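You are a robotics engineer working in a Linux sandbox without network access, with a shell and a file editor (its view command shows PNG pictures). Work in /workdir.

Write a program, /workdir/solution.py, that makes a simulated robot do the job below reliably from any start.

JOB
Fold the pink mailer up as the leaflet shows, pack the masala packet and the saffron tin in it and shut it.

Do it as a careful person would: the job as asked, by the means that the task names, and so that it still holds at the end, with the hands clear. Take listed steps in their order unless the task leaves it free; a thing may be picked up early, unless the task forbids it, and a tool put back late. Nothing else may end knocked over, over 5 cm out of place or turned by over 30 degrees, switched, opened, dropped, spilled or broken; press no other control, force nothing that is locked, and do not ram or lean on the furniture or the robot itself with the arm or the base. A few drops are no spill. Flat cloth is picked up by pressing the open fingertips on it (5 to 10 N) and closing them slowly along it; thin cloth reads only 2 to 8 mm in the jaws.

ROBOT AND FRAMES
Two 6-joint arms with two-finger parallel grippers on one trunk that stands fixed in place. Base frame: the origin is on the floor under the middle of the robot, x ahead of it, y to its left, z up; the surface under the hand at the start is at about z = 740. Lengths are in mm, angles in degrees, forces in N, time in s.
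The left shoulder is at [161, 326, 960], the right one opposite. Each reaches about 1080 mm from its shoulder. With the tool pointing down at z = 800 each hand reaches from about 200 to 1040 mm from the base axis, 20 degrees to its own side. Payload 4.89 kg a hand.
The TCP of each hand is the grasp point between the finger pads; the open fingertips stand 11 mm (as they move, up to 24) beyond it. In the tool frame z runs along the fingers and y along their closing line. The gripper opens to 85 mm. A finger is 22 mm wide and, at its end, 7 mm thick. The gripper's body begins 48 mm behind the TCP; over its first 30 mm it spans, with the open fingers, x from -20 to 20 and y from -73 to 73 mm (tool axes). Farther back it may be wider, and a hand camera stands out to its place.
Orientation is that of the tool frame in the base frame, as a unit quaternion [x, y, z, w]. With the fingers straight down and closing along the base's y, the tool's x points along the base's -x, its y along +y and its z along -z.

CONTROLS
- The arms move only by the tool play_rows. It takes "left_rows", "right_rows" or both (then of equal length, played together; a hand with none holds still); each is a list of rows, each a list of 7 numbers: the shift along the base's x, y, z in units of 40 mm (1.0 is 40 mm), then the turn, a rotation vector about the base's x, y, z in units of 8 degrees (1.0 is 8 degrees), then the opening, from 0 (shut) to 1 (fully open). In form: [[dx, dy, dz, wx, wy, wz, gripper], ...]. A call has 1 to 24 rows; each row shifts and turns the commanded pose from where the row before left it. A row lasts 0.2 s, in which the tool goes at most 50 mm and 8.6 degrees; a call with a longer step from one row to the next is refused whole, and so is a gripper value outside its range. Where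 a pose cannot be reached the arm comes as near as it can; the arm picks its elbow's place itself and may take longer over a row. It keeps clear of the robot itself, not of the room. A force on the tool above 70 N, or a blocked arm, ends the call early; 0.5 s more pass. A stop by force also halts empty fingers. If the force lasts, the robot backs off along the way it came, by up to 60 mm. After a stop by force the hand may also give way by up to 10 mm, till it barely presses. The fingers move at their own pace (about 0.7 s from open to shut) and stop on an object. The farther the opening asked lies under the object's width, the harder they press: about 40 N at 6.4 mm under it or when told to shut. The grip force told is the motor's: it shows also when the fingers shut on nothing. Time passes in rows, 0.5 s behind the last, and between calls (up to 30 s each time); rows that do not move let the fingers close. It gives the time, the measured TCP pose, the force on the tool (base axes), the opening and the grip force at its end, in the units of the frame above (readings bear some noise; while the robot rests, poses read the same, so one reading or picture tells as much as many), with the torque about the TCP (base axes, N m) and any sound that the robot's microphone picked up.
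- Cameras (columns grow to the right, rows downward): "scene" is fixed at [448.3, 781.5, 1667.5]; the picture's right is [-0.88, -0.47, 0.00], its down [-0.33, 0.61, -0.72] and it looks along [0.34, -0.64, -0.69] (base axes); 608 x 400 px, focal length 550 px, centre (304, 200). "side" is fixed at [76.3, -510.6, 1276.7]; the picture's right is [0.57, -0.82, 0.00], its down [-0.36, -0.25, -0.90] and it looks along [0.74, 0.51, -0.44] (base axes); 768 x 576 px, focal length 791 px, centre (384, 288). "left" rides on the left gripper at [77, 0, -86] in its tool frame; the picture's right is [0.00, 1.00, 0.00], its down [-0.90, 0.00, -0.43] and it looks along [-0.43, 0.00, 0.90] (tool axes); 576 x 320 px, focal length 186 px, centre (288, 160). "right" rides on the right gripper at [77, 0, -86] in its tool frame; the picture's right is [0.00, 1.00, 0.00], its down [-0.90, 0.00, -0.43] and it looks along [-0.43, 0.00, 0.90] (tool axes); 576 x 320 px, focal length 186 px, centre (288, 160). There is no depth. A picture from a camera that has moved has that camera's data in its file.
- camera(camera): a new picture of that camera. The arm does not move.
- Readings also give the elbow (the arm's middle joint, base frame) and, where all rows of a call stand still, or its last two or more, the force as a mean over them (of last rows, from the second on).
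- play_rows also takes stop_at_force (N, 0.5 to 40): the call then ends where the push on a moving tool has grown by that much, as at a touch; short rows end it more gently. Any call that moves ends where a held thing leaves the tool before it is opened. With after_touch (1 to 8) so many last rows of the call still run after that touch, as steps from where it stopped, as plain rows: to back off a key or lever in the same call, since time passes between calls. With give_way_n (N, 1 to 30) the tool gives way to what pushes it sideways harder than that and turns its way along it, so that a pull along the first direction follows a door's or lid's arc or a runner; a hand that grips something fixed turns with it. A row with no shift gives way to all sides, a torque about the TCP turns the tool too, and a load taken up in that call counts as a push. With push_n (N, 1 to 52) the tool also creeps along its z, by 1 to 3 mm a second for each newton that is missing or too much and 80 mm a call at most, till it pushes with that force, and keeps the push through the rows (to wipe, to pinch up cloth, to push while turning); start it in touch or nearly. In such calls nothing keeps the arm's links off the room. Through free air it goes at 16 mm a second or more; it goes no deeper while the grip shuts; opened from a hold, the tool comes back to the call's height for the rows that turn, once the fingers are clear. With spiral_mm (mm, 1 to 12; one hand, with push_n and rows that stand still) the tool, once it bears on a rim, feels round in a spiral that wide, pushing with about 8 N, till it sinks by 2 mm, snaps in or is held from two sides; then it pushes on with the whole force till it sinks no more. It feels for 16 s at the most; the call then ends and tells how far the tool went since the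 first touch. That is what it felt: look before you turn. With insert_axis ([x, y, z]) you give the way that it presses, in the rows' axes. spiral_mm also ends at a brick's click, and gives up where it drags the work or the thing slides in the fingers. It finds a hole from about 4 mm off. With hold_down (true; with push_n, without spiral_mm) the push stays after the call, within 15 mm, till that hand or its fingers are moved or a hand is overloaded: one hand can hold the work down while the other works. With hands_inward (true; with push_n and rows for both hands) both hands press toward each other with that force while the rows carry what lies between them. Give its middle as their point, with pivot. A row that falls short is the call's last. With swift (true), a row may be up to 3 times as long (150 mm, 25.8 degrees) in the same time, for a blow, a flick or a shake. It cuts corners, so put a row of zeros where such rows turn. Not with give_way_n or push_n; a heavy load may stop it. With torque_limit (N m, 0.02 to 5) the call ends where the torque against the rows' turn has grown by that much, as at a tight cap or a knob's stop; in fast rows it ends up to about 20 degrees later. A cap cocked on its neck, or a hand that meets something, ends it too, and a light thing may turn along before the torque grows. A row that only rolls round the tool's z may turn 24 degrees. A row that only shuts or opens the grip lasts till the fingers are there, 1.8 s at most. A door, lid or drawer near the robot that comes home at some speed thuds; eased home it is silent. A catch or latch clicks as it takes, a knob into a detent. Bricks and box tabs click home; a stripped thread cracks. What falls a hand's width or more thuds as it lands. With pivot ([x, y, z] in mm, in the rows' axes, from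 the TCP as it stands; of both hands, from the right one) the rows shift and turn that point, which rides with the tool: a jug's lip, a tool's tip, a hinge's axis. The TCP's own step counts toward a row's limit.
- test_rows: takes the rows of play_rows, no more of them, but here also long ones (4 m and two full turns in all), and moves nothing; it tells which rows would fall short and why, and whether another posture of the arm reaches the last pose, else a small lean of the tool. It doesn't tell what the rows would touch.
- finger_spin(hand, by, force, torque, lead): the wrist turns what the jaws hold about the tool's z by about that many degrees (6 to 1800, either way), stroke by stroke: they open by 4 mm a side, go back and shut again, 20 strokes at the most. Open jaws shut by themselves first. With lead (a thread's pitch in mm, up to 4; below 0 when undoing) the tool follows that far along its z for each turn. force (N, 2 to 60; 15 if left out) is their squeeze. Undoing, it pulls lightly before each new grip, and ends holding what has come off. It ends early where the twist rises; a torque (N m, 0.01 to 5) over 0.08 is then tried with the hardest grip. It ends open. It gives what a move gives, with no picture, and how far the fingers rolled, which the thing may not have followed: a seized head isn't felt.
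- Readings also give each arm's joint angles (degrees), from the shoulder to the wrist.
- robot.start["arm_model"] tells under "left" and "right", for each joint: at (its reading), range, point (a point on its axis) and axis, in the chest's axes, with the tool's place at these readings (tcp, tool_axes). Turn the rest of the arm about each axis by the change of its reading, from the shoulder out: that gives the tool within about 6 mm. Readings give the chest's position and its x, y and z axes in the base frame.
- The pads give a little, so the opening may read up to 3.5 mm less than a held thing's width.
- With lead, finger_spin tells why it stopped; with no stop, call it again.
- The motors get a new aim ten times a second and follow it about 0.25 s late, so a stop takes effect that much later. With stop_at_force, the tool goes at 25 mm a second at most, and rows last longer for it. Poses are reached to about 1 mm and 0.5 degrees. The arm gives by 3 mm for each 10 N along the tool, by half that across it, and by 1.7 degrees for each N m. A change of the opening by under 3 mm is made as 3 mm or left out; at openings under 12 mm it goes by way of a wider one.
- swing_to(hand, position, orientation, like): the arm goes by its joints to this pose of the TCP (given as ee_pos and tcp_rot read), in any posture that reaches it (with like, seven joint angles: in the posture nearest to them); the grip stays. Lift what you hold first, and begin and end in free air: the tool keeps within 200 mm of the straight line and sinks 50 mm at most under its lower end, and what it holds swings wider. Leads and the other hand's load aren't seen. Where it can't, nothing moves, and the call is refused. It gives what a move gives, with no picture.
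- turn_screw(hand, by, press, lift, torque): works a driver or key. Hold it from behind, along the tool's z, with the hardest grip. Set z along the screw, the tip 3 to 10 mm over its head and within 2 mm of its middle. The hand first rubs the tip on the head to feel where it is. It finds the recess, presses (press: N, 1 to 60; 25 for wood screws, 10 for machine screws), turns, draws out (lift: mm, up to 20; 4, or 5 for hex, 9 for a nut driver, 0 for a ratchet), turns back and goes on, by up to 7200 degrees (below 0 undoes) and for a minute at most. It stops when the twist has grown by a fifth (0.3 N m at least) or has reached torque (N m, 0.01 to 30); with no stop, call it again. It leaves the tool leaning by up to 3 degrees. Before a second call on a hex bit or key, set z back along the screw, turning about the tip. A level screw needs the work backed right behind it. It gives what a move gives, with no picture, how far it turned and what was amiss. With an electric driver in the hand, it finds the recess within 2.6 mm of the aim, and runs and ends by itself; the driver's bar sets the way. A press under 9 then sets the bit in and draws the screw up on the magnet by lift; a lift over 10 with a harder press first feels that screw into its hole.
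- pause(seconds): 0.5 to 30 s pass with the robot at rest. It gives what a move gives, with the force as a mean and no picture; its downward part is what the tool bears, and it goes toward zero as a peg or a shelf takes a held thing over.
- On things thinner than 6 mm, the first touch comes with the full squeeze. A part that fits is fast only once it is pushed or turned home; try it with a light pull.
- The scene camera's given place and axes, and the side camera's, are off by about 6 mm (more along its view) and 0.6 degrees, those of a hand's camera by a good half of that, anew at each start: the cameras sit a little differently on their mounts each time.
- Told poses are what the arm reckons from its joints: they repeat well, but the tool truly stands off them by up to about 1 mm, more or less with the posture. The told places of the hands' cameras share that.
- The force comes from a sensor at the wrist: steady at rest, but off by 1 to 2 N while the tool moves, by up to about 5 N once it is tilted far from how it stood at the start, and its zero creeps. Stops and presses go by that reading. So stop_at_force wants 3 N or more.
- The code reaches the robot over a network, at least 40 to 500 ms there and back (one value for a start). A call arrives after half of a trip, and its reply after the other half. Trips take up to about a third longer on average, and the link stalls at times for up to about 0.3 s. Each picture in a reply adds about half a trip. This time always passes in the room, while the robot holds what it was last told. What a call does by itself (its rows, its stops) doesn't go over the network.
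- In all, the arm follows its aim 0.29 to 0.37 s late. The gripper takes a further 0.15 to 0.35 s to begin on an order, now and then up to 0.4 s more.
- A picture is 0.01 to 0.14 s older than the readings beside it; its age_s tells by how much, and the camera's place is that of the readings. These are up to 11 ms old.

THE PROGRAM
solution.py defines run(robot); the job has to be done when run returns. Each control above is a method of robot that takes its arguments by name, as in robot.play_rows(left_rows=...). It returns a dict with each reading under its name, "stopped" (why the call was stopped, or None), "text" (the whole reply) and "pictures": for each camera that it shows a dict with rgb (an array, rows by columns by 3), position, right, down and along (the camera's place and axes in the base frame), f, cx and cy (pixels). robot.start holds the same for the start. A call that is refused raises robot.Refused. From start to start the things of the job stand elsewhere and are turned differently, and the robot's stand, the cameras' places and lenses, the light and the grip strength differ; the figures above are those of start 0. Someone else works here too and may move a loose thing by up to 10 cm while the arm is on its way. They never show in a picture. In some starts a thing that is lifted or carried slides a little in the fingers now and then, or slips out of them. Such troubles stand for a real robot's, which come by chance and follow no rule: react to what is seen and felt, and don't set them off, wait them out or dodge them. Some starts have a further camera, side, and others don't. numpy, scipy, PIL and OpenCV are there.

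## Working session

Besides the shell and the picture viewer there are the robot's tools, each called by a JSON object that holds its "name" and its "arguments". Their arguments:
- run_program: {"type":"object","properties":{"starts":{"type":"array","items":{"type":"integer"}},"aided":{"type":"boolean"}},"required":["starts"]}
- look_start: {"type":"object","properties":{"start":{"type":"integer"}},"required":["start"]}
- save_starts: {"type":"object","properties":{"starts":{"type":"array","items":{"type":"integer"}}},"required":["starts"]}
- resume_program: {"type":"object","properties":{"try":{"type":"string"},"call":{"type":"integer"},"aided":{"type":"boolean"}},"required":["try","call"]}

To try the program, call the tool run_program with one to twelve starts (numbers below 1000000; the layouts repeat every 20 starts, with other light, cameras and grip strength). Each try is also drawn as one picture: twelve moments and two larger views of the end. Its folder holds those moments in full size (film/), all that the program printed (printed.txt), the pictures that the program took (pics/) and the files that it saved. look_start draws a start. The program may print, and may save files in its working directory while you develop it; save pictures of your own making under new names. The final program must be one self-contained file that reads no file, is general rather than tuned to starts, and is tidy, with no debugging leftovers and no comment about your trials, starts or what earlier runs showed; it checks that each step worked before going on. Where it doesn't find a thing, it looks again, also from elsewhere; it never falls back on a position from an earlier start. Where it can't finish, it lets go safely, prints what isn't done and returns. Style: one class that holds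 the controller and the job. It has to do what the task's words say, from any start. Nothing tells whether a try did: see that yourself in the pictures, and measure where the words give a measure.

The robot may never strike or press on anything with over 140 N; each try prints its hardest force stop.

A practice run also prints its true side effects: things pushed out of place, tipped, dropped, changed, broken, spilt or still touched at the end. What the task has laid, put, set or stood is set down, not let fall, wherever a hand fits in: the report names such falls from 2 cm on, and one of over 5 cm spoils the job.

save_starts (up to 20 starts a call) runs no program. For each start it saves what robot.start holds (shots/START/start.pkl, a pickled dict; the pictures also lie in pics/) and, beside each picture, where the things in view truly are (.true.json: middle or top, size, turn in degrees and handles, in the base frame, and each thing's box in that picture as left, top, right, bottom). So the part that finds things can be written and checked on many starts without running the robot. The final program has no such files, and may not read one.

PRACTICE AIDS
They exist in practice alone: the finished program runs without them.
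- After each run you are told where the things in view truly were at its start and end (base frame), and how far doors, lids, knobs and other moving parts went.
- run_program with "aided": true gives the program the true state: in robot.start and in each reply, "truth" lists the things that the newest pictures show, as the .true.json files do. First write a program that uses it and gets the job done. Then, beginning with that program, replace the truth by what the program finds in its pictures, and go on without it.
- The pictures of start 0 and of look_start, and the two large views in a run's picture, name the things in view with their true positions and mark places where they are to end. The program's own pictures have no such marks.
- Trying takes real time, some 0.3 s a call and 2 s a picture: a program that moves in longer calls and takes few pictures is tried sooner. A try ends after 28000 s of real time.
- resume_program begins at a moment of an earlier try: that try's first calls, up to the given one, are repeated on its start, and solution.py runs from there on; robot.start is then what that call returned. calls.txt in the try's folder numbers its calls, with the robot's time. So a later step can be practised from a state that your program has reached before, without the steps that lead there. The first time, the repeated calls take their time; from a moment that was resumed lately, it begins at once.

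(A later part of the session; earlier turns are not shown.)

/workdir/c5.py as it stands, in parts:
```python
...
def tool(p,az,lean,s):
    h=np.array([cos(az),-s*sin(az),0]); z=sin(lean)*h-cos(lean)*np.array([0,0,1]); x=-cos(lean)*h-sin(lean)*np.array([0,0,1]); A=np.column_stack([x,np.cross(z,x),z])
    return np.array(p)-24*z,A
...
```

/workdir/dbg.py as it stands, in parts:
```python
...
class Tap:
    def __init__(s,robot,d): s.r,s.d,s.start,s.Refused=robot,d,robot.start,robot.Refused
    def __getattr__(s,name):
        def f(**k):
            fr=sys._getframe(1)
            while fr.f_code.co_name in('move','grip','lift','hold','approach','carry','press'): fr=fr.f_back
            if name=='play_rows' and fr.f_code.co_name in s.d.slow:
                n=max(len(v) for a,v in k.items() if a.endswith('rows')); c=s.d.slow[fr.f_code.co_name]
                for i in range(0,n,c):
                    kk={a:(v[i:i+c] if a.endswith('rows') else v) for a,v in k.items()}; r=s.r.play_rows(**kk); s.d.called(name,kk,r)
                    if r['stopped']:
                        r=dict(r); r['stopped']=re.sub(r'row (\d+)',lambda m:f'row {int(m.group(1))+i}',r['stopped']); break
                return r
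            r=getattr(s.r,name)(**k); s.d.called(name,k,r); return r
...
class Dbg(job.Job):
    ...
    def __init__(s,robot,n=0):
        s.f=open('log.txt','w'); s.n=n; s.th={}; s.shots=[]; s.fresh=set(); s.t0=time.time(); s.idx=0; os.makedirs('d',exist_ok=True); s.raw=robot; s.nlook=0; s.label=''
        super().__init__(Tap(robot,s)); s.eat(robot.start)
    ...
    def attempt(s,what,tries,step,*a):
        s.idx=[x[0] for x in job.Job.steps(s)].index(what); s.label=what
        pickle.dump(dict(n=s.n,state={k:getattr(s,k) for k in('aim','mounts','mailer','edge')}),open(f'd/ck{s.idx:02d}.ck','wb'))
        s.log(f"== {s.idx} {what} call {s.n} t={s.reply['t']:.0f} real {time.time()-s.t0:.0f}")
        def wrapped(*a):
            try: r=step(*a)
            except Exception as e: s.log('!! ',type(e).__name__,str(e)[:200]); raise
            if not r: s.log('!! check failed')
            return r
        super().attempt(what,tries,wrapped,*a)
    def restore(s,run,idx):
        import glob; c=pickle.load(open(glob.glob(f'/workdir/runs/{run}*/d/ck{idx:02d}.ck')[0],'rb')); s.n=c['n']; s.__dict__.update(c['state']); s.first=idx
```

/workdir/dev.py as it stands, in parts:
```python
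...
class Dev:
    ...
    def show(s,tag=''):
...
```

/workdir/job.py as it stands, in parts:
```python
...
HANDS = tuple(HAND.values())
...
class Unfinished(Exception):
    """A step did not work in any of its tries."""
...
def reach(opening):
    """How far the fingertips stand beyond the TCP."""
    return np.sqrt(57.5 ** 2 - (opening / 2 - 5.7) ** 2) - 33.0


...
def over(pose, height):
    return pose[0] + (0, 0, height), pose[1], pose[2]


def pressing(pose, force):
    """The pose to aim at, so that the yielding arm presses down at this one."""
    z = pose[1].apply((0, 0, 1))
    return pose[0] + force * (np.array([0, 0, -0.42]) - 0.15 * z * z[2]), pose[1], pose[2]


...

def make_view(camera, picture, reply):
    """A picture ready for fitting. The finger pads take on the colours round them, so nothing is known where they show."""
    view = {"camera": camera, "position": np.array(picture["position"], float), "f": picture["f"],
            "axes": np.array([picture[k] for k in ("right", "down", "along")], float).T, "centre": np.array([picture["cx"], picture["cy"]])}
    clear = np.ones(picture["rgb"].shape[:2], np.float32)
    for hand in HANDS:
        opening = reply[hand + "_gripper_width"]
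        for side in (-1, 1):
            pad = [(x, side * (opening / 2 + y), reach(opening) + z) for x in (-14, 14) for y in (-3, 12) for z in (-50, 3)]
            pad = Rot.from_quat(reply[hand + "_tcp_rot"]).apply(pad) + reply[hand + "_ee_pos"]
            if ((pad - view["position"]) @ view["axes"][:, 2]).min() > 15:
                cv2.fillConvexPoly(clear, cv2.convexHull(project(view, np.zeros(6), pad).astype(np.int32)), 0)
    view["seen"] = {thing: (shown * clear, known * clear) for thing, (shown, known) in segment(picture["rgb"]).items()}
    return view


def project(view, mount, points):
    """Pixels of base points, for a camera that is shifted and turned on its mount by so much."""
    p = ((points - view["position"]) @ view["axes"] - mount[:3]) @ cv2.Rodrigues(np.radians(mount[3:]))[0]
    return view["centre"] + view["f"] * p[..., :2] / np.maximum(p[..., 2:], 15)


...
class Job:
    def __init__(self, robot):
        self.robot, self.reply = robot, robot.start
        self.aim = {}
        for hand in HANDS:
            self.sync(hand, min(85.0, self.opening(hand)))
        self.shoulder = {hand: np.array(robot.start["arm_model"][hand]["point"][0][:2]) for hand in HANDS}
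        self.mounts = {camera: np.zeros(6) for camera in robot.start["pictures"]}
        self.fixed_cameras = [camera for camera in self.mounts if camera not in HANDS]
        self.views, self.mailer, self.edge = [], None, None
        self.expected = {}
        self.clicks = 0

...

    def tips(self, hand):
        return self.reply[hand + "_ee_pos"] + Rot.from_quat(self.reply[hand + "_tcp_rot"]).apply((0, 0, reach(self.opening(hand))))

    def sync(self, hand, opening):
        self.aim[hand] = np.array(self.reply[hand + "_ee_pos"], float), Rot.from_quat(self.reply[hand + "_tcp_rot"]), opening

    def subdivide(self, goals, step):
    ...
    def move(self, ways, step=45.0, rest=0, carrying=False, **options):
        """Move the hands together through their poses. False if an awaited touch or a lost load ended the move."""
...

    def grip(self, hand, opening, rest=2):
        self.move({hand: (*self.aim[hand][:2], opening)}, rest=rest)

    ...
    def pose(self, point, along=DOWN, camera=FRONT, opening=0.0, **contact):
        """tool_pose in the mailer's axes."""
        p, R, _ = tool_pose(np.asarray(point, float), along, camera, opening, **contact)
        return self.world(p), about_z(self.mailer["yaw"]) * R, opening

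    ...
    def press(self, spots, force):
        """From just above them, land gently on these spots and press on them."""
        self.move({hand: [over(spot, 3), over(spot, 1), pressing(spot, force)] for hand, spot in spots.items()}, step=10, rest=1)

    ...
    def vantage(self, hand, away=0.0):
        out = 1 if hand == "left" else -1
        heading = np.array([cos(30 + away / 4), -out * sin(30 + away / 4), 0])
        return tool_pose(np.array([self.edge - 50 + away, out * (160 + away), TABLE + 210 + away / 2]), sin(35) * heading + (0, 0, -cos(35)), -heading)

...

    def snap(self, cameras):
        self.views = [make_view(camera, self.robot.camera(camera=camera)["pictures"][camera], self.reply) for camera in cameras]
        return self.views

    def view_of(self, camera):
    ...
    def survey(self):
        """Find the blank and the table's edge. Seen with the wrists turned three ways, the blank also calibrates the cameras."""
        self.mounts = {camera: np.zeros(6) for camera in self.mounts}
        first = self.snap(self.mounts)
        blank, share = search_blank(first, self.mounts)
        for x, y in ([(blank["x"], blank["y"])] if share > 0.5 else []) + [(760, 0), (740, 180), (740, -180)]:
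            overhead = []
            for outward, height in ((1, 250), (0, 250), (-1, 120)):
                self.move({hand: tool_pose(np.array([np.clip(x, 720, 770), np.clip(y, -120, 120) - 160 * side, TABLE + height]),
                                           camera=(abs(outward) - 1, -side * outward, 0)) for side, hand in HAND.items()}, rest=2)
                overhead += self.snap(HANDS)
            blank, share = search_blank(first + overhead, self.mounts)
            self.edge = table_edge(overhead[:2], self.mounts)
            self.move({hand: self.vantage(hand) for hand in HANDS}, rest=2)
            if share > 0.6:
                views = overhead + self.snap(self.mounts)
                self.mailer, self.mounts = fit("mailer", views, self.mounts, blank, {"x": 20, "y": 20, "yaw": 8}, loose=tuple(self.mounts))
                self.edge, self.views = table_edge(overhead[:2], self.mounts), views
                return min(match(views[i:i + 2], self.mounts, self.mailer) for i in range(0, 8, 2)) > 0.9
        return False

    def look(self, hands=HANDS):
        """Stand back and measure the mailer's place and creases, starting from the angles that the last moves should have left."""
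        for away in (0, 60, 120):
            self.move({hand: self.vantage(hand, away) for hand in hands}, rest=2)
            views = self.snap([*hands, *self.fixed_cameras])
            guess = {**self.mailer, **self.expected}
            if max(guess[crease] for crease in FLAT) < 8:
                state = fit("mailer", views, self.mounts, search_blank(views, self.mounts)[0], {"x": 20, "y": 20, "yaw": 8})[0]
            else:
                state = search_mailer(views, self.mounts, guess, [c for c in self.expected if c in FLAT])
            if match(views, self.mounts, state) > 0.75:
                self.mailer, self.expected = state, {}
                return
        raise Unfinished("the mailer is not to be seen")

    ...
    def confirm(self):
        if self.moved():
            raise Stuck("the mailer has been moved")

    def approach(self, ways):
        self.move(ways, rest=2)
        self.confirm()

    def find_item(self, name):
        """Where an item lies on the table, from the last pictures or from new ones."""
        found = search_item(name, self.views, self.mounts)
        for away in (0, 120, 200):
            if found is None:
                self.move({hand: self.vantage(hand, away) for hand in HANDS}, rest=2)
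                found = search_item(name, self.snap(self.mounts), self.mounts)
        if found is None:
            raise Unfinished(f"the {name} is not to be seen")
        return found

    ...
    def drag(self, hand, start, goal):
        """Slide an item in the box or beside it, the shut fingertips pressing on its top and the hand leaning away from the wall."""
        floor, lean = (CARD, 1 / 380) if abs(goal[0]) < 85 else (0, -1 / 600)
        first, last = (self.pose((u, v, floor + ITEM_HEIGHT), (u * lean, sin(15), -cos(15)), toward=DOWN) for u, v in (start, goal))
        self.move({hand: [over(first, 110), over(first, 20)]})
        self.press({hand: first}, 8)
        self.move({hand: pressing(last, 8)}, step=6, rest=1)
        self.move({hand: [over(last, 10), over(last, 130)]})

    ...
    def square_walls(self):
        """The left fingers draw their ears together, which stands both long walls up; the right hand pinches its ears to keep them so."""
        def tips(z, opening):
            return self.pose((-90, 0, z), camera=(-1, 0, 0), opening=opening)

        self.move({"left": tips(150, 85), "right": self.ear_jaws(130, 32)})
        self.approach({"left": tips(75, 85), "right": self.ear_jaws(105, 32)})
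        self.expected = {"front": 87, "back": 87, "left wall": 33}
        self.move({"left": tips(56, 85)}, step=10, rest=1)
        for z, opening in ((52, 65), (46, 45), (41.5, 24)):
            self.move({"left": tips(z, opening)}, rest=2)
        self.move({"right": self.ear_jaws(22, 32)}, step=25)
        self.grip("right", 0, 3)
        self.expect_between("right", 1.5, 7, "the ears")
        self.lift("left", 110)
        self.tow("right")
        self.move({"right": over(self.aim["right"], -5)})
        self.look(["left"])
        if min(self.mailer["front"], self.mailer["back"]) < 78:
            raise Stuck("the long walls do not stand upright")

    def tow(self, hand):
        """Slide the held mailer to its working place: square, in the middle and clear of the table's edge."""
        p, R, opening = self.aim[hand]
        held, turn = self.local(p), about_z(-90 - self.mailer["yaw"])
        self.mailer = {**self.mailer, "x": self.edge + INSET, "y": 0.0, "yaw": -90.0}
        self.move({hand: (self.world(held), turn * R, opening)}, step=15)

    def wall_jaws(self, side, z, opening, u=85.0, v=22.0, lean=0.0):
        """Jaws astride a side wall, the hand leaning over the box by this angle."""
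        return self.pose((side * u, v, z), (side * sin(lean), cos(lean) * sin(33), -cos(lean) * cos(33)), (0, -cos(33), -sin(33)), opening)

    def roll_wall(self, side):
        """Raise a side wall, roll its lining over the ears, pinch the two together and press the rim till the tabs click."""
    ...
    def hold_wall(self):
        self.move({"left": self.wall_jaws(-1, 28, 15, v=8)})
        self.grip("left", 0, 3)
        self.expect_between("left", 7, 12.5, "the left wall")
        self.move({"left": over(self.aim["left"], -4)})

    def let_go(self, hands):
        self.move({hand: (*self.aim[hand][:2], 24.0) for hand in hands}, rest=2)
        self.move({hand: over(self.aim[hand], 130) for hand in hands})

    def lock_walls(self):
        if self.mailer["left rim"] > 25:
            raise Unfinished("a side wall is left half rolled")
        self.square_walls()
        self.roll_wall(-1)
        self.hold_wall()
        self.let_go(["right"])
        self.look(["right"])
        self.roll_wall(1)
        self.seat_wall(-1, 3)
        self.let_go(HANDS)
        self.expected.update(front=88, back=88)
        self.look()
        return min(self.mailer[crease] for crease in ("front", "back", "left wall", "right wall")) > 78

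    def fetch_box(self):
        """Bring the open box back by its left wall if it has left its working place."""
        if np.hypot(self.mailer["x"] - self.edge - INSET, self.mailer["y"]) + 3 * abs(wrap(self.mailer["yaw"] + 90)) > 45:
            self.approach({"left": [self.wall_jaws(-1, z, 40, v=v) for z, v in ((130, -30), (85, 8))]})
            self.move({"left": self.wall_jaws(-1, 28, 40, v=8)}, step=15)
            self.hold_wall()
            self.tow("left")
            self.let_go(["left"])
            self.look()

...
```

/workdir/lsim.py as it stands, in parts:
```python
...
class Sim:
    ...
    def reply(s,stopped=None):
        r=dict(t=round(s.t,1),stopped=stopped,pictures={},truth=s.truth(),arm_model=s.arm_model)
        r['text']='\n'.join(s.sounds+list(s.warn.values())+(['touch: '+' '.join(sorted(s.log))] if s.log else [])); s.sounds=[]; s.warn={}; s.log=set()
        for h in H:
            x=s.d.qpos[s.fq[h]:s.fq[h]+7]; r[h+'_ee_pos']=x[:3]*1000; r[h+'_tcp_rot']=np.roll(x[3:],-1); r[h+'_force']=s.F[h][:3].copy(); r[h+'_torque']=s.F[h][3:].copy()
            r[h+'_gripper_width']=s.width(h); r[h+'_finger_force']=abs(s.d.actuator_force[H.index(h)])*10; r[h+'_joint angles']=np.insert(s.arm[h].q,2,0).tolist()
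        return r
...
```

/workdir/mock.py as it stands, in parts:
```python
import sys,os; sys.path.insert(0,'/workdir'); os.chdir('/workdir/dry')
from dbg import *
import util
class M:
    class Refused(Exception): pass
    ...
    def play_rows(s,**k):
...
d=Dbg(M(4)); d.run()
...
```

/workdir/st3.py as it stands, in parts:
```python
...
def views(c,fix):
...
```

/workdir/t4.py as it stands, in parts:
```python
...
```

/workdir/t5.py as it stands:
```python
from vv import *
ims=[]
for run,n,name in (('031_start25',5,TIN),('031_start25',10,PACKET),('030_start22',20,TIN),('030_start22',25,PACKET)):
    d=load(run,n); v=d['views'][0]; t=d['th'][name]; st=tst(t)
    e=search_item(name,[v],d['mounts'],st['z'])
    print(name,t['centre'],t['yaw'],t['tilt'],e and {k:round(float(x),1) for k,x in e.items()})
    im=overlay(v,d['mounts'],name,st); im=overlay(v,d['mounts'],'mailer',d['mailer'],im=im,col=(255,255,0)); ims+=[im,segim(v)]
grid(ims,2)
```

```bash
cd /workdir && cp job.py job_v044.py && python3 - <<'E'
s=open('job.py').read()
def rep(a,b,n=1):
    global s
    assert s.count(a)==n,(a,s.count(a)); s=s.replace(a,b)
rep('''def pressing(pose, force):
    """The pose to aim at, so that the yielding arm presses down at this one."""
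    z = pose[1].apply((0, 0, 1))
    return pose[0] + force * (np.array([0, 0, -0.42]) - 0.15 * z * z[2]), pose[1], pose[2]
''','''def give(rotation, force):
    """How far the arm yields to a force on the tool."""
    z = rotation.apply((0, 0, 1))
    return 0.42 * np.asarray(force) + 0.15 * z * (z @ force)


def pressing(pose, force):
    """The pose to aim at, so that the arm presses down at this one."""
    return pose[0] - give(pose[1], (0, 0, force)), pose[1], pose[2]
''')
rep('''        self.aim = {}
        for hand in HANDS:
            self.sync(hand, min(85.0, self.opening(hand)))
        self.shoulder = {hand: np.array(robot.start["arm_model"][hand]["point"][0][:2]) for hand in HANDS}
''','''        self.aim, self.tare, self.shoulder, self.lens = {}, {}, {}, {}
        for hand in HANDS:
            self.zero(hand, min(85.0, self.opening(hand)))
            self.shoulder[hand] = np.array(robot.start["arm_model"][hand]["point"][0][:2])
            self.lens[hand] = self.aim[hand][1].inv().apply(robot.start["pictures"][hand]["position"] - self.aim[hand][0])
''')
rep('''    def tips(self, hand):
        return self.reply[hand + "_ee_pos"] + Rot.from_quat(self.reply[hand + "_tcp_rot"]).apply((0, 0, reach(self.opening(hand))))

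    def sync(self, hand, opening):
        self.aim[hand] = np.array(self.reply[hand + "_ee_pos"], float), Rot.from_quat(self.reply[hand + "_tcp_rot"]), opening
''','''    def on_tool(self, hand, points):
        return Rot.from_quat(self.reply[hand + "_tcp_rot"]).apply(points) + self.reply[hand + "_ee_pos"]

    def tips(self, hand):
        return self.on_tool(hand, (0, 0, reach(self.opening(hand))))

    def sync(self, hand, opening):
        """Work out the commanded pose from the readings."""
        R = Rot.from_quat(self.reply[hand + "_tcp_rot"])
        self.aim[hand] = self.reply[hand + "_ee_pos"] - give(R, self.reply[hand + "_force"] - self.tare[hand]), R, opening

    def zero(self, hand, opening):
        """The commanded pose and the force reading both drift; a hand that rests in free air tells them anew."""
        self.tare[hand] = np.array(self.reply[hand + "_force"])
        self.sync(hand, opening)
''')
rep('''    def grip(self, hand, opening, rest=2):''','''    def settle(self, ways):
        self.move(ways, rest=2)
        for hand in ways:
            self.zero(hand, self.aim[hand][2])

    def grip(self, hand, opening, rest=2):''')
rep('''            self.move({hand: self.vantage(hand) for hand in HANDS}, rest=2)''','''            self.settle({hand: self.vantage(hand) for hand in HANDS})''')
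rep('''            self.move({hand: self.vantage(hand, away) for hand in hands}, rest=2)''','''            self.settle({hand: self.vantage(hand, away) for hand in hands})''')
rep('''                self.move({hand: self.vantage(hand, away) for hand in HANDS}, rest=2)''','''                self.settle({hand: self.vantage(hand, away) for hand in HANDS})''')
rep('''        self.move(ways, rest=2)
        self.confirm()''','''        self.settle(ways)
        self.confirm()''')
# views
rep('''def make_view(camera, picture, reply):
    """A picture ready for fitting. The finger pads take on the colours round them, so nothing is known where they show."""
    view = {"camera": camera, "position": np.array(picture["position"], float), "f": picture["f"],
            "axes": np.array([picture[k] for k in ("right", "down", "along")], float).T, "centre": np.array([picture["cx"], picture["cy"]])}
    clear = np.ones(picture["rgb"].shape[:2], np.float32)
    for hand in HANDS:
        opening = reply[hand + "_gripper_width"]
        for side in (-1, 1):
            pad = [(x, side * (opening / 2 + y), reach(opening) + z) for x in (-14, 14) for y in (-3, 12) for z in (-50, 3)]
            pad = Rot.from_quat(reply[hand + "_tcp_rot"]).apply(pad) + reply[hand + "_ee_pos"]
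            if ((pad - view["position"]) @ view["axes"][:, 2]).min() > 15:
                cv2.fillConvexPoly(clear, cv2.convexHull(project(view, np.zeros(6), pad).astype(np.int32)), 0)
''','''def make_view(camera, picture, position, pads):
    """A picture ready for fitting. The finger pads take on the colours round them, so nothing is known where they show."""
    view = {"camera": camera, "position": np.array(position, float), "f": picture["f"], "centre": np.array([picture["cx"], picture["cy"]]),
            "axes": np.array([picture[k] for k in ("right", "down", "along")], float).T}
    clear = np.ones(picture["rgb"].shape[:2], np.float32)
    for pad in pads:
        if ((pad - view["position"]) @ view["axes"][:, 2]).min() > 15:
            cv2.fillConvexPoly(clear, cv2.convexHull(project(view, np.zeros(6), pad).astype(np.int32)), 0)
''')
rep('''    def snap(self, cameras):
        self.views = [make_view(camera, self.robot.camera(camera=camera)["pictures"][camera], self.reply) for camera in cameras]
        return self.views
''','''    def pad(self, hand, side):
        opening = self.opening(hand)
        return self.on_tool(hand, [(x, side * (opening / 2 + y), reach(opening) + z) for x in (-14, 14) for y in (-3, 12) for z in (-50, 3)])

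    def snap(self, cameras):
        self.views, pads = [], [self.pad(hand, side) for hand in HANDS for side in (-1, 1)]
        for camera in cameras:
            picture = self.robot.camera(camera=camera)["pictures"][camera]
            position = self.on_tool(camera, self.lens[camera]) if camera in HANDS else picture["position"]
            self.views.append(make_view(camera, picture, position, pads))
        return self.views
''')
# drag
rep('''        self.move({hand: [over(first, 110), over(first, 20)]})
        self.press({hand: first}, 8)
''','''        self.move({hand: [over(first, 110), over(first, 50)]})
        if self.move({hand: over(first, 5)}, step=10, stop_at_force=6):
            self.press({hand: first}, 8)
''')
# gather
rep('''            return self.pose((-90, 0, z), camera=(-1, 0, 0), opening=opening)

''','''            return self.pose((-outward, 0, z), camera=(-1, 0, 0), opening=opening)

        outward = np.interp(min(self.mailer["left front ear"], self.mailer["left back ear"]), (68, 75), (96, 90))
        narrowest = np.interp(self.mailer["front"] + self.mailer["back"], (122, 140), (24, 42))
''')
rep('''        for z, opening in ((52, 65), (46, 45), (41.5, 24)):
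            self.move({"left": tips(z, opening)}, rest=2)
''','''        for opening in np.linspace(85, narrowest, 4)[1:]:
            self.move({"left": tips(np.interp(opening, (24, 45, 65), (41.5, 46, 52)), opening)}, rest=2)
''')
rep('''        if self.mailer["left rim"] > 25:
            raise Unfinished("a side wall is left half rolled")
        self.square_walls()
        self.roll_wall(-1)
        self.hold_wall()
        self.let_go(["right"])
        self.look(["right"])
''','''        if min(self.mailer[crease] for crease in ("front", "back", "left wall")) > 78:
            self.take_wall()
        else:
            self.square_walls()
            self.roll_wall(-1)
            self.hold_wall()
            self.let_go(["right"])
        self.look(["right"])
''')
rep('''            self.approach({"left": [self.wall_jaws(-1, z, 40, v=v) for z, v in ((130, -30), (85, 8))]})
            self.move({"left": self.wall_jaws(-1, 28, 40, v=8)}, step=15)
            self.hold_wall()
            self.tow("left")
''','''            self.take_wall()
            self.tow("left")
''')
rep('''    def let_go(self, hands):''','''    def take_wall(self):
        self.approach({"left": [self.wall_jaws(-1, z, 40, v=v) for z, v in ((130, -30), (85, 8))]})
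        self.move({"left": self.wall_jaws(-1, 28, 40, v=8)}, step=15)
        self.hold_wall()

    def let_go(self, hands):''')
open('job.py','w').write(s)
E
grep -h -B1 "== 11" runs/04[12]*/log.txt | grep look | sed 's/.*err([^)]*)//' | tr ' ' '\n' | grep -E "^(FR|BA|Lfrea|Lbaea)=" | tr '\n' ' ' | fold -w 200; echo; grep -n "make_view" *.py | grep -v "^job" | head; grep -n "restore" dbg.py
```

```text
FR=57 BA=57 Lfrea=83/80 Lbaea=78/81 FR=58 BA=54 Lfrea=82/78 Lbaea=80/82 FR=58 BA=56 Lfrea=84/80 Lbaea=78/80 FR=58 BA=55 Lfrea=78/80 Lbaea=76/78 FR=58 BA=54 Lfrea=82/80 Lbaea=77/80 FR=59 BA=54 Lfrea=86
/79 Lbaea=79/81 FR=59 BA=55 Lfrea=88/79 Lbaea=82/84 FR=55 BA=52 Lfrea=87/77 Lbaea=77/80 FR=57 BA=53 Lfrea=85/81 Lbaea=75/76 FR=60 BA=56 Lfrea=78/79 Lbaea=78/82 FR=60 BA=54 Lfrea=87/82 Lbaea=82/82 FR=5
7 BA=55 Lfrea=84/80 Lbaea=76/80 FR=59 BA=53 Lfrea=84/79 Lbaea=74/78 FR=57 BA=56 Lfrea=83/78 Lbaea=78/81 FR=56 BA=56 Lfrea=79/79 Lbaea=77/81 FR=58/59 BA=54 Lfrea=83/78 Lbaea=78/81 FR=58 BA=53 Lfrea=85/
78 Lbaea=83/83 
st3.py:10:        out.append(make_view(cam,p,r))
vv.py:10:        p=dict(p); p['rgb']=cv2.imdecode(p['rgb'],1); v=job.make_view(c,p,r); v['rgb']=p['rgb']; d['views'].append(v)
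105:    def restore(s,run,idx):
```

```bash
cd /workdir && sed -i "s/'approach','carry','press')/'approach','carry','press','settle')/" dbg.py flt2.py && sed -i "s/for k in('aim','mounts','mailer','edge')/for k in('aim','mounts','mailer','edge','lens','tare')/" dbg.py && python3 - <<'E'
s=open('/workdir/dbg.py').read()
s=s.replace("""    def __init__(s,robot,d): s.r,s.d,s.start,s.Refused=robot,d,robot.start,robot.Refused
""","""    def __init__(s,robot,d):
        s.r,s.d,s.start,s.Refused=robot,d,dict(robot.start),robot.Refused
        s.start['pictures']={**{h:{'position':np.zeros(3)} for h in HANDS},**s.start.get('pictures',{})}
""")
s=s.replace("s.__dict__.update(c['state']); s.first=idx","s.__dict__.update(c['state']); s.first=idx; s.fixed_cameras=[c for c in s.mounts if c not in HANDS]")
open('/workdir/dbg.py','w').write(s)
s=open('/workdir/vv.py').read()
s=s.replace("job.make_view(c,p,r)","job.make_view(c,p,p['position'],[])"); open('/workdir/vv.py','w').write(s)
E
cat > faults.cfg <<'E'
{63:{10:('shove',-60,60),11:('stuck','square_walls',9),12:('drop',135),14:('shove',85,40)},
 64:{11:('shove',-70,60),13:('drop',-125),16:('shove',-80,40)},
 65:{10:('shove',70,40),11:('stuck','roll_wall',8),13:('drop',-45),15:('stuck','fold_wings',4,0.4)},
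 66:{11:('stuck','roll_wall',4),13:('drop',-85)},
 67:{11:('stuck','roll_wall',7,0.5),12:('drop',88),13:('drop',20)},
 68:{11:('stuck','hold_wall',1),12:('drop',-10),13:('drop',-70)}}
E
grep -n "pads\|def run" mock.py t4.py t5.py 2>/dev/null | head; python3 -c "import job,dbg,flt2"; cat solution.py
```

```text
import sys; sys.path.insert(0,'/workdir')
from flt2 import *
def run(robot):
    st=int(re.search(r'start(\d+)',os.getcwd()).group(1)); cfg=eval(open('/workdir/resume.cfg').read()).get(st)
    d=Flt(robot); d.plan=eval(open('/workdir/faults.cfg').read()).get(st,{})
    if cfg and robot.start['t']>0: d.restore(f'{cfg[0]:03d}_start{st}',cfg[1])
    d.run()
```

{"name": "run_program", "arguments": {"starts": [63,64,65,66,67,68], "aided": true}}

```text
start 63: the program ran to its end; ended at 1014 s after 661 calls; force stops 0; side effects: none; picture: runs/045_start63/film.png
truly, at the start (base frame, mm): pink mailer middle [848.0, 31.0, 741.0], turned 50.0 degrees; masala packet middle [753.0, 338.0, 749.0], turned -120.0 degrees; pink mailer inside top [845.0, 34.0, 743.0], turned 50.0 degrees; saffron tin middle [815.0, -307.0, 749.0], turned -15.0 degrees; pink mailer tuck flap middle [656.0, 195.0, 741.0], turned to -0.0 degrees (shut 90.0, open 0.0); pink mailer right lid wing middle [783.0, 219.0, 741.0], turned to 0.0 degrees (shut 90.0, open 0.0); pink mailer lid middle [717.0, 142.0, 741.0], turned to -0.0 degrees (shut 90.0, open 0.0); pink mailer left inner wall middle [723.0, -115.0, 741.0], turned to 0.0 degrees (shut 90.0, open 0.0); pink mailer left lid wing middle [652.0, 66.0, 741.0], turned to 0.0 degrees (shut 90.0, open 0.0); pink mailer left wall top middle [746.0, -88.0, 741.0], turned to 0.0 degrees (shut 90.0, open 0.0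); pink mailer right back ear middle [854.0, 169.0, 741.0], turned to 0.0 degrees (shut 90.0, open 0.0); pink mailer back wall middle [782.0, 87.0, 741.0], turned to -0.0 degrees (shut 90.0, open 0.0); pink mailer left outer wall middle [769.0, -61.0, 741.0], turned to -0.0 degrees (shut 90.0, open 0.0); pink mailer left back ear middle [712.0, 4.0, 741.0], turned to 0.0 degrees (shut 90.0, open 0.0)
truly, at the end (base frame, mm): pink mailer right wall top middle [690.0, -85.0, 806.0], turned to 90.7 degrees (shut 90.0, open 0.0); pink mailer left wall top middle [696.0, 85.0, 807.0], turned to 89.5 degrees (shut 90.0, open 0.0); pink mailer right lid wing middle [692.0, -78.0, 780.0], turned to 89.1 degrees (shut 90.0, open 0.0); pink mailer right outer wall middle [690.0, -89.0, 774.0], turned to 89.6 degrees (shut 90.0, open 0.0); pink mailer right inner wall middle [690.0, -82.0, 774.0], turned to 88.7 degrees (shut 90.0, open 0.0); pink mailer left lid wing middle [697.0, 77.0, 780.0], turned to 89.1 degrees (shut 90.0, open 0.0); pink mailer left outer wall middle [696.0, 88.0, 774.0], turned to 89.6 degrees (shut 90.0, open 0.0); pink mailer left inner wall middle [695.0, 81.0, 775.0], turned to 89.9 degrees (shut 90.0, open 0.0); pink mailer front wall middle [639.0, 1.0, 774.0], turned to 89.3 degrees (shut 90.0, open 0.0); pink mailer tuck flap middle [642.0, 1.0, 773.0], turned to 88.1 degrees (shut 90.0, open 0.0); pink mailer lid middle [693.0, 0.0, 804.0], turned to 91.5 degrees (shut 90.0, open 0.0); pink mailer back wall middle [746.0, -2.0, 774.0], turned to 91.0 degrees (shut 90.0, open 0.0)
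truly, parts that move: pink mailer tuck flap turns from 90 (shut) to 0 (open) degrees: -0 at the start, -0 to 115.2 on the way, 88.1 at the end; pink mailer right lid wing turns from 90 (shut) to 0 (open) degrees: 0 at the start, 0 to 95.3 on the way, 89.1 at the end; pink mailer lid turns from 90 (shut) to 0 (open) degrees: -0 at the start, -3.6 to 91.5 on the way, 91.5 at the end; pink mailer left inner wall turns from 90 (shut) to 0 (open) degrees: 0 at the start, 0 to 109 on the way, 89.9 at the end; pink mailer left lid wing turns from 90 (shut) to 0 (open) degrees: 0 at the start, -1.6 to 96.3 on the way, 89.1 at the end; pink mailer left wall top turns from 90 (shut) to 0 (open) degrees: 0 at the start, -0.2 to 99.1 on the way, 89.5 at the end; pink mailer right back ear turns from 90 (shut) to 0 (open) degrees: 0 at the start, -0.5 to 156.2 on the way, 89.5 at the end; pink mailer back wall turns from 90 (shut) to 0 (open) degrees: -0 at the start, -0.1 to 134.5 on the way, 91 at the end
raise the right wall: the mailer has been moved
roll the side walls in: INJECTED square_walls
fold the tuck: the mailer has been moved
The mailer is folded, packed and shut.

start 64: the program ran to its end; ended at 636 s after 522 calls; force stops 0; side effects: none; picture: runs/045_start64/film.png
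truly, at the start (base frame, mm): pink mailer middle [734.0, -31.0, 741.0], turned -73.0 degrees; masala packet middle [805.0, 284.0, 749.0], turned 86.0 degrees; pink mailer inside top [738.0, -30.0, 743.0], turned -73.0 degrees; saffron tin middle [905.0, -335.0, 749.0], turned -39.0 degrees; pink mailer right front ear middle [684.0, -160.0, 741.0], turned to -0.0 degrees (shut 90.0, open 0.0); pink mailer front wall middle [651.0, -56.0, 741.0], turned to 0.0 degrees (shut 90.0, open 0.0); pink mailer right wall top middle [779.0, -181.0, 741.0], turned to 0.0 degrees (shut 90.0, open 0.0); pink mailer right inner wall middle [789.0, -215.0, 741.0], turned to 0.0 degrees (shut 90.0, open 0.0); pink mailer right outer wall middle [769.0, -147.0, 741.0], turned to -0.0 degrees (shut 90.0, open 0.0)
truly, at the end (base frame, mm): pink mailer left wall top middle [723.0, 156.0, 807.0], turned to 90.1 degrees (shut 90.0, open 0.0); pink mailer front wall middle [656.0, 80.0, 774.0], turned to 89.3 degrees (shut 90.0, open 0.0); pink mailer tuck flap middle [659.0, 80.0, 773.0], turned to 88.1 degrees (shut 90.0, open 0.0); pink mailer lid middle [710.0, 72.0, 804.0], turned to 91.5 degrees (shut 90.0, open 0.0); pink mailer left lid wing middle [723.0, 148.0, 780.0], turned to 89.1 degrees (shut 90.0, open 0.0); pink mailer left inner wall middle [722.0, 153.0, 775.0], turned to 89.3 degrees (shut 90.0, open 0.0); pink mailer left outer wall middle [723.0, 160.0, 774.0], turned to 89.6 degrees (shut 90.0, open 0.0); pink mailer right wall top middle [697.0, -12.0, 807.0], turned to 87.7 degrees (shut 90.0, open 0.0); pink mailer right outer wall middle [696.0, -15.0, 774.0], turned to 89.6 degrees (shut 90.0, open 0.0); pink mailer right inner wall middle [698.0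, -8.0, 775.0], turned to 91.6 degrees (shut 90.0, open 0.0)
truly, parts that move: pink mailer right front ear turns from 90 (shut) to 0 (open) degrees: -0 at the start, -0.1 to 156.8 on the way, 89.5 at the end; pink mailer front wall turns from 90 (shut) to 0 (open) degrees: 0 at the start, 0 to 134.2 on the way, 89.3 at the end; pink mailer right wall top turns from 90 (shut) to 0 (open) degrees: 0 at the start, -0.2 to 99.1 on the way, 87.7 at the end; pink mailer right inner wall turns from 90 (shut) to 0 (open) degrees: 0 at the start, 0 to 109.8 on the way, 91.6 at the end; pink mailer right outer wall turns from 90 (shut) to 0 (open) degrees: -0 at the start, -0 to 95.3 on the way, 89.6 at the end; pink mailer left wall top turns from 90 (shut) to 0 (open) degrees: 0 at the start, -0.2 to 99.4 on the way, 90.1 at the end; pink mailer left inner wall turns from 90 (shut) to 0 (open) degrees: 0 at the start, 0 to 105.6 on the way, 89.3 at the end; pink mailer left outer wall turns from 90 (shut) to 0 (open) degrees: -0 at the start, -0 to 96.1 on the way, 89.6 at the end
roll the side walls in: the mailer has been moved
press the lid shut: the mailer has been moved
The mailer is folded, packed and shut.

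start 65: the program ran to its end; ended at 377 s after 238 calls; force stops 1, the hardest at 70 N; side effects: none; picture: runs/045_start65/film.png
truly, at the start (base frame, mm): pink mailer middle [806.0, 127.0, 741.0], turned 176.0 degrees; masala packet middle [646.0, 343.0, 749.0], turned 122.0 degrees; pink mailer inside top [806.0, 123.0, 743.0], turned 176.0 degrees; saffron tin middle [632.0, -144.0, 749.0], turned 7.0 degrees; pink mailer right front ear middle [704.0, 220.0, 741.0], turned to -0.0 degrees (shut 90.0, open 0.0); pink mailer right lid wing middle [692.0, -37.0, 741.0], turned to 0.0 degrees (shut 90.0, open 0.0); pink mailer right inner wall middle [614.0, 141.0, 741.0], turned to 0.0 degrees (shut 90.0, open 0.0); pink mailer right wall top middle [650.0, 139.0, 741.0], turned to 0.0 degrees (shut 90.0, open 0.0); pink mailer right outer wall middle [685.0, 136.0, 741.0], turned to -0.0 degrees (shut 90.0, open 0.0); pink mailer tuck flap middle [787.0, -125.0, 741.0], turned to -0.0 degrees (shut 90.0, open 0.0); pink mailer right back ear middle [691.0, 50.0, 741.0], turned to 0.0 degrees (shut 90.0, open 0.0); pink mailer front wall middle [813.0, 213.0, 741.0], turned to 0.0 degrees (shut 90.0, open 0.0); pink mailer lid middle [793.0, -44.0, 741.0], turned to -0.0 degrees (shut 90.0, open 0.0); pink mailer back wall middle [800.0, 40.0, 741.0], turned to -0.0 degrees (shut 90.0, open 0.0); pink mailer left front ear middle [921.0, 204.0, 741.0], turned to -0.0 degrees (shut 90.0, open 0.0); pink mailer left lid wing middle [894.0, -52.0, 741.0], turned to 0.0 degrees (shut 90.0, open 0.0)
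truly, at the end (base frame, mm): pink mailer middle [628.0, -44.0, 741.0], turned -89.0 degrees; masala packet middle [664.0, 383.0, 749.0], turned 150.0 degrees; pink mailer inside top [632.0, -44.0, 743.0], turned -89.0 degrees; saffron tin middle [664.0, -326.0, 749.0], turned 8.0 degrees; pink mailer tuck flap middle [791.0, -41.0, 908.0], turned to 1.2 degrees (shut 90.0, open 0.0); pink mailer lid middle [746.0, -42.0, 840.0], turned to -0.3 degrees (shut 90.0, open 0.0); pink mailer right lid wing middle [749.0, -143.0, 840.0], turned to 0.1 degrees (shut 90.0, open 0.0); pink mailer right back ear middle [681.0, -132.0, 780.0], turned to 80.8 degrees (shut 90.0, open 0.0); pink mailer right front ear middle [581.0, -134.0, 780.0], turned to 80.6 degrees (shut 90.0, open 0.0); pink mailer back wall middle [700.0, -43.0, 769.0], turned to 56.9 degrees (shut 90.0, open 0.0); pink mailer left lid wing middle [744.0, 59.0, 840.0], turned to 0.2 degrees (shut 90.0, open 0.0); pink mailer front wall middle [558.0, -46.0, 770.0], turned to 60.6 degrees (shut 90.0, open 0.0); pink mailer left back ear middle [677.0, 45.0, 781.0], turned to 82.7 degrees (shut 90.0, open 0.0); pink mailer left front ear middle [577.0, 43.0, 780.0], turned to 80.6 degrees (shut 90.0, open 0.0); pink mailer right outer wall middle [631.0, -165.0, 742.0], turned to 0.2 degrees (shut 90.0, open 0.0); pink mailer left wall top middle [625.0, 96.0, 786.0], turned to 0.8 degrees (shut 90.0, open 0.0)
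truly, parts that move: pink mailer right front ear turns from 90 (shut) to 0 (open) degrees: -0 at the start, -1.4 to 157.5 on the way, 80.6 at the end; pink mailer right lid wing turns from 90 (shut) to 0 (open) degrees: 0 at the start, -0.1 to 0.2 on the way, 0.1 at the end; pink mailer right inner wall turns from 90 (shut) to 0 (open) degrees: 0 at the start, 0 to 0.3 on the way, 0.1 at the end; pink mailer right wall top turns from 90 (shut) to 0 (open) degrees: 0 at the start, -0.2 to 0.7 on the way, -0.1 at the end; pink mailer right outer wall turns from 90 (shut) to 0 (open) degrees: -0 at the start, -0 to 1.8 on the way, 0.2 at the end; pink mailer tuck flap turns from 90 (shut) to 0 (open) degrees: -0 at the start, -0 to 2.5 on the way, 1.2 at the end; pink mailer right back ear turns from 90 (shut) to 0 (open) degrees: 0 at the start, -0.4 to 156.9 on the way, 80.8 at the end; pink mailer front wall turns from 90 (shut) to 0 (open) degrees: 0 at the start, 0 to 135.1 on the way, 60.6 at the end
Stopped at 'raise the right wall': stopped in row 9 (left hand): the force on the tool passed its limit at 70 N (the readings are from after the stop); the commanded pose is now the measured one. Not done: raise the right wall, roll the side walls in, pack the tin, pack the packet, fold the tuck, tuck the lid in, press the lid shut.

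start 66: the program ran to its end; ended at 520 s after 348 calls; force stops 0; side effects: none; picture: runs/045_start66/film.png
truly, at the start (base frame, mm): pink mailer middle [744.0, 56.0, 741.0], turned -123.0 degrees; masala packet middle [719.0, 286.0, 749.0], turned -35.0 degrees; pink mailer inside top [747.0, 53.0, 743.0], turned -123.0 degrees; saffron tin middle [838.0, -333.0, 749.0], turned 179.0 degrees; pink mailer right inner wall middle [638.0, -105.0, 741.0], turned to 0.0 degrees (shut 90.0, open 0.0); pink mailer right wall top middle [658.0, -75.0, 741.0], turned to 0.0 degrees (shut 90.0, open 0.0); pink mailer right outer wall middle [677.0, -45.0, 741.0], turned to -0.0 degrees (shut 90.0, open 0.0); pink mailer right back ear middle [755.0, -82.0, 741.0], turned to 0.0 degrees (shut 90.0, open 0.0); pink mailer right front ear middle [613.0, 12.0, 741.0], turned to -0.0 degrees (shut 90.0, open 0.0); pink mailer right lid wing middle [831.0, -123.0, 741.0], turned to 0.0 degrees (shut 90.0, open 0.0); pink mailer left front ear middle [733.0, 193.0, 741.0], turned to -0.0 degrees (shut 90.0, open 0.0); pink mailer front wall middle [672.0, 103.0, 741.0], turned to 0.0 degrees (shut 90.0, open 0.0); pink mailer back wall middle [816.0, 8.0, 741.0], turned to -0.0 degrees (shut 90.0, open 0.0); pink mailer left wall top middle [831.0, 186.0, 741.0], turned to 0.0 degrees (shut 90.0, open 0.0); pink mailer left outer wall middle [811.0, 157.0, 741.0], turned to -0.0 degrees (shut 90.0, open 0.0); pink mailer left inner wall middle [850.0, 216.0, 741.0], turned to 0.0 degrees (shut 90.0, open 0.0)
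truly, at the end (base frame, mm): pink mailer middle [637.0, -5.0, 741.0], turned -89.0 degrees; masala packet middle [718.0, 344.0, 749.0], turned -30.0 degrees; pink mailer inside top [641.0, -5.0, 743.0], turned -89.0 degrees; saffron tin middle [838.0, -333.0, 749.0], turned 179.0 degrees; pink mailer left inner wall middle [634.0, 116.0, 818.0], turned to 23.5 degrees (shut 90.0, open 0.0); pink mailer right inner wall middle [641.0, -178.0, 801.0], turned to 0.8 degrees (shut 90.0, open 0.0); pink mailer right front ear middle [596.0, -95.0, 779.0], turned to 79.6 degrees (shut 90.0, open 0.0); pink mailer left front ear middle [591.0, 83.0, 779.0], turned to 80.2 degrees (shut 90.0, open 0.0); pink mailer left wall top middle [634.0, 133.0, 787.0], turned to 57.5 degrees (shut 90.0, open 0.0); pink mailer right wall top middle [641.0, -149.0, 781.0], turned to 0.7 degrees (shut 90.0, open 0.0); pink mailer left outer wall middle [634.0, 109.0, 763.0], turned to 40.1 degrees (shut 90.0, open 0.0); pink mailer right outer wall middle [640.0, -120.0, 760.0], turned to 34.7 degrees (shut 90.0, open 0.0); pink mailer front wall middle [571.0, -6.0, 771.0], turned to 68.3 degrees (shut 90.0, open 0.0); pink mailer left back ear middle [682.0, 84.0, 780.0], turned to 82.3 degrees (shut 90.0, open 0.0); pink mailer right back ear middle [687.0, -93.0, 780.0], turned to 79.2 degrees (shut 90.0, open 0.0); pink mailer left lid wing middle [744.0, 99.0, 845.0], turned to -1.0 degrees (shut 90.0, open 0.0)
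truly, parts that move: pink mailer right inner wall turns from 90 (shut) to 0 (open) degrees: 0 at the start, 0 to 6.9 on the way, 0.8 at the end; pink mailer right wall top turns from 90 (shut) to 0 (open) degrees: 0 at the start, -0.2 to 8 on the way, 0.7 at the end; pink mailer right outer wall turns from 90 (shut) to 0 (open) degrees: -0 at the start, -0.1 to 95.7 on the way, 34.7 at the end; pink mailer right back ear turns from 90 (shut) to 0 (open) degrees: 0 at the start, -0.3 to 155.3 on the way, 79.2 at the end; pink mailer right front ear turns from 90 (shut) to 0 (open) degrees: -0 at the start, -0.9 to 156 on the way, 79.6 at the end; pink mailer right lid wing turns from 90 (shut) to 0 (open) degrees: 0 at the start, 0 to 0.1 on the way, 0 at the end; pink mailer left front ear turns from 90 (shut) to 0 (open) degrees: -0 at the start, -0.9 to 157.3 on the way, 80.2 at the end; pink mailer front wall turns from 90 (shut) to 0 (open) degrees: 0 at the start, 0 to 134.8 on the way, 68.3 at the end
roll the side walls in: INJECTED roll_wall
roll the side walls in: the long walls do not stand upright
roll the side walls in: the left wall's tabs do not click
Stopped at 'roll the side walls in': it did not work. Not done: roll the side walls in, pack the tin, pack the packet, fold the tuck, tuck the lid in, press the lid shut.

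start 67: the program ran to its end; ended at 937 s after 743 calls; force stops 1, the hardest at 70 N; side effects: gift masala was dropped, not set down; masala packet was let fall 8 cm into its place; picture: runs/045_start67/film.png
truly, at the start (base frame, mm): pink mailer middle [859.0, 27.0, 741.0], turned 57.0 degrees; masala packet middle [817.0, 444.0, 749.0], turned -34.0 degrees; pink mailer inside top [856.0, 29.0, 743.0], turned 57.0 degrees; saffron tin middle [888.0, -304.0, 749.0], turned -4.0 degrees; pink mailer left inner wall middle [756.0, -134.0, 741.0], turned to 0.0 degrees (shut 90.0, open 0.0); pink mailer left wall top middle [775.0, -105.0, 741.0], turned to 0.0 degrees (shut 90.0, open 0.0); pink mailer left outer wall middle [794.0, -75.0, 741.0], turned to -0.0 degrees (shut 90.0, open 0.0); pink mailer left back ear middle [729.0, -18.0, 741.0], turned to 0.0 degrees (shut 90.0, open 0.0); pink mailer left front ear middle [872.0, -110.0, 741.0], turned to -0.0 degrees (shut 90.0, open 0.0); pink mailer left lid wing middle [661.0, 35.0, 741.0], turned to 0.0 degrees (shut 90.0, open 0.0); pink mailer tuck flap middle [647.0, 164.0, 741.0], turned to -0.0 degrees (shut 90.0, open 0.0); pink mailer right lid wing middle [770.0, 205.0, 741.0], turned to 0.0 degrees (shut 90.0, open 0.0); pink mailer lid middle [715.0, 120.0, 741.0], turned to -0.0 degrees (shut 90.0, open 0.0); pink mailer back wall middle [786.0, 74.0, 741.0], turned to -0.0 degrees (shut 90.0, open 0.0); pink mailer right back ear middle [846.0, 165.0, 741.0], turned to 0.0 degrees (shut 90.0, open 0.0); pink mailer front wall middle [932.0, -19.0, 741.0], turned to 0.0 degrees (shut 90.0, open 0.0)
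truly, at the end (base frame, mm): pink mailer middle [700.0, 5.0, 741.0], turned -94.0 degrees; masala packet middle [704.0, 22.0, 752.0], turned 15.0 degrees; pink mailer inside top [704.0, 5.0, 743.0], turned -94.0 degrees; saffron tin middle [722.0, -39.0, 752.0], turned -8.0 degrees; pink mailer right wall top middle [694.0, -80.0, 807.0], turned to 90.1 degrees (shut 90.0, open 0.0); pink mailer right lid wing middle [750.0, -100.0, 859.0], turned to -1.4 degrees (shut 90.0, open 0.0); pink mailer left wall top middle [706.0, 90.0, 807.0], turned to 90.1 degrees (shut 90.0, open 0.0); pink mailer left lid wing middle [764.0, 102.0, 859.0], turned to -0.3 degrees (shut 90.0, open 0.0); pink mailer tuck flap middle [732.0, 3.0, 923.0], turned to 68.1 degrees (shut 90.0, open 0.0); pink mailer right outer wall middle [693.0, -83.0, 774.0], turned to 89.6 degrees (shut 90.0, open 0.0); pink mailer right inner wall middle [694.0, -76.0, 775.0], turned to 89.2 degrees (shut 90.0, open 0.0); pink mailer left outer wall middle [706.0, 94.0, 774.0], turned to 89.6 degrees (shut 90.0, open 0.0); pink mailer left inner wall middle [705.0, 87.0, 775.0], turned to 89.3 degrees (shut 90.0, open 0.0); pink mailer front wall middle [646.0, 9.0, 774.0], turned to 89.7 degrees (shut 90.0, open 0.0); pink mailer lid middle [757.0, 1.0, 859.0], turned to -1.2 degrees (shut 90.0, open 0.0); pink mailer back wall middle [754.0, 1.0, 774.0], turned to 89.0 degrees (shut 90.0, open 0.0)
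truly, parts that move: pink mailer left inner wall turns from 90 (shut) to 0 (open) degrees: 0 at the start, 0 to 100 on the way, 89.3 at the end; pink mailer left wall top turns from 90 (shut) to 0 (open) degrees: 0 at the start, -0.2 to 99.3 on the way, 90.1 at the end; pink mailer left outer wall turns from 90 (shut) to 0 (open) degrees: -0 at the start, -0.1 to 96.1 on the way, 89.6 at the end; pink mailer left back ear turns from 90 (shut) to 0 (open) degrees: 0 at the start, -0.4 to 154.8 on the way, 89.5 at the end; pink mailer left front ear turns from 90 (shut) to 0 (open) degrees: -0 at the start, -0 to 157.9 on the way, 89.5 at the end; pink mailer left lid wing turns from 90 (shut) to 0 (open) degrees: 0 at the start, -0.3 to 0.3 on the way, -0.3 at the end; pink mailer tuck flap turns from 90 (shut) to 0 (open) degrees: -0 at the start, -0 to 145.1 on the way, 68.1 at the end; pink mailer right lid wing turns from 90 (shut) to 0 (open) degrees: 0 at the start, -3.6 to 1.5 on the way, -1.4 at the end
raise the right wall: stopped in row 4 (right hand): the force on the tool passed its limit at 70 N (the readings are from after the stop); the commanded pose is now the measured one
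roll the side walls in: INJECTED roll_wall
Stopped at 'pack the packet': it did not work. Not done: pack the packet, fold the tuck, tuck the lid in, press the lid shut.

start 68: the program ran to its end; ended at 615 s after 468 calls; force stops 0; side effects: gift masala was dropped, not set down; masala packet was let fall 9 cm into its place; picture: runs/045_start68/film.png
truly, at the start (base frame, mm): pink mailer middle [728.0, 59.0, 741.0], turned -81.0 degrees; masala packet middle [708.0, 436.0, 749.0], turned -122.0 degrees; pink mailer inside top [732.0, 60.0, 743.0], turned -81.0 degrees; saffron tin middle [791.0, -247.0, 749.0], turned 7.0 degrees; pink mailer left inner wall middle [698.0, 249.0, 741.0], turned to 0.0 degrees (shut 90.0, open 0.0); pink mailer left wall top middle [703.0, 214.0, 741.0], turned to 0.0 degrees (shut 90.0, open 0.0); pink mailer right inner wall middle [758.0, -131.0, 741.0], turned to 0.0 degrees (shut 90.0, open 0.0); pink mailer left outer wall middle [709.0, 178.0, 741.0], turned to -0.0 degrees (shut 90.0, open 0.0); pink mailer left front ear middle [627.0, 153.0, 741.0], turned to -0.0 degrees (shut 90.0, open 0.0); pink mailer right wall top middle [752.0, -96.0, 741.0], turned to 0.0 degrees (shut 90.0, open 0.0); pink mailer left back ear middle [795.0, 180.0, 741.0], turned to 0.0 degrees (shut 90.0, open 0.0); pink mailer right outer wall middle [747.0, -61.0, 741.0], turned to -0.0 degrees (shut 90.0, open 0.0); pink mailer right front ear middle [661.0, -62.0, 741.0], turned to -0.0 degrees (shut 90.0, open 0.0); pink mailer right back ear middle [829.0, -35.0, 741.0], turned to 0.0 degrees (shut 90.0, open 0.0); pink mailer left lid wing middle [881.0, 185.0, 741.0], turned to 0.0 degrees (shut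 90.0, open 0.0); pink mailer front wall middle [643.0, 46.0, 741.0], turned to 0.0 degrees (shut 90.0, open 0.0)
truly, at the end (base frame, mm): pink mailer right wall top middle [645.0, -96.0, 806.0], turned to 91.2 degrees (shut 90.0, open 0.0); pink mailer left wall top middle [647.0, 75.0, 806.0], turned to 91.5 degrees (shut 90.0, open 0.0); pink mailer right lid wing middle [646.0, -88.0, 780.0], turned to 89.1 degrees (shut 90.0, open 0.0); pink mailer right outer wall middle [645.0, -99.0, 774.0], turned to 89.6 degrees (shut 90.0, open 0.0); pink mailer right inner wall middle [645.0, -92.0, 774.0], turned to 88.2 degrees (shut 90.0, open 0.0); pink mailer left outer wall middle [647.0, 78.0, 774.0], turned to 89.6 degrees (shut 90.0, open 0.0); pink mailer left lid wing middle [648.0, 67.0, 780.0], turned to 89.1 degrees (shut 90.0, open 0.0); pink mailer left inner wall middle [647.0, 71.0, 774.0], turned to 87.9 degrees (shut 90.0, open 0.0); pink mailer front wall middle [591.0, -10.0, 774.0], turned to 89.3 degrees (shut 90.0, open 0.0); pink mailer lid middle [646.0, -11.0, 804.0], turned to 91.5 degrees (shut 90.0, open 0.0); pink mailer back wall middle [699.0, -11.0, 774.0], turned to 91.0 degrees (shut 90.0, open 0.0)
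truly, parts that move: pink mailer left inner wall turns from 90 (shut) to 0 (open) degrees: 0 at the start, 0 to 104.9 on the way, 87.9 at the end; pink mailer left wall top turns from 90 (shut) to 0 (open) degrees: 0 at the start, -0.4 to 99.2 on the way, 91.5 at the end; pink mailer right inner wall turns from 90 (shut) to 0 (open) degrees: 0 at the start, 0 to 106.9 on the way, 88.2 at the end; pink mailer left outer wall turns from 90 (shut) to 0 (open) degrees: -0 at the start, -0 to 96.1 on the way, 89.6 at the end; pink mailer left front ear turns from 90 (shut) to 0 (open) degrees: -0 at the start, -1.4 to 156.1 on the way, 89.5 at the end; pink mailer right wall top turns from 90 (shut) to 0 (open) degrees: 0 at the start, -0.3 to 99.2 on the way, 91.2 at the end; pink mailer left back ear turns from 90 (shut) to 0 (open) degrees: 0 at the start, -0.4 to 157.3 on the way, 89.5 at the end; pink mailer right outer wall turns from 90 (shut) to 0 (open) degrees: -0 at the start, -0 to 95.7 on the way, 89.6 at the end
roll the side walls in: INJECTED hold_wall
The mailer is folded, packed and shut.
```

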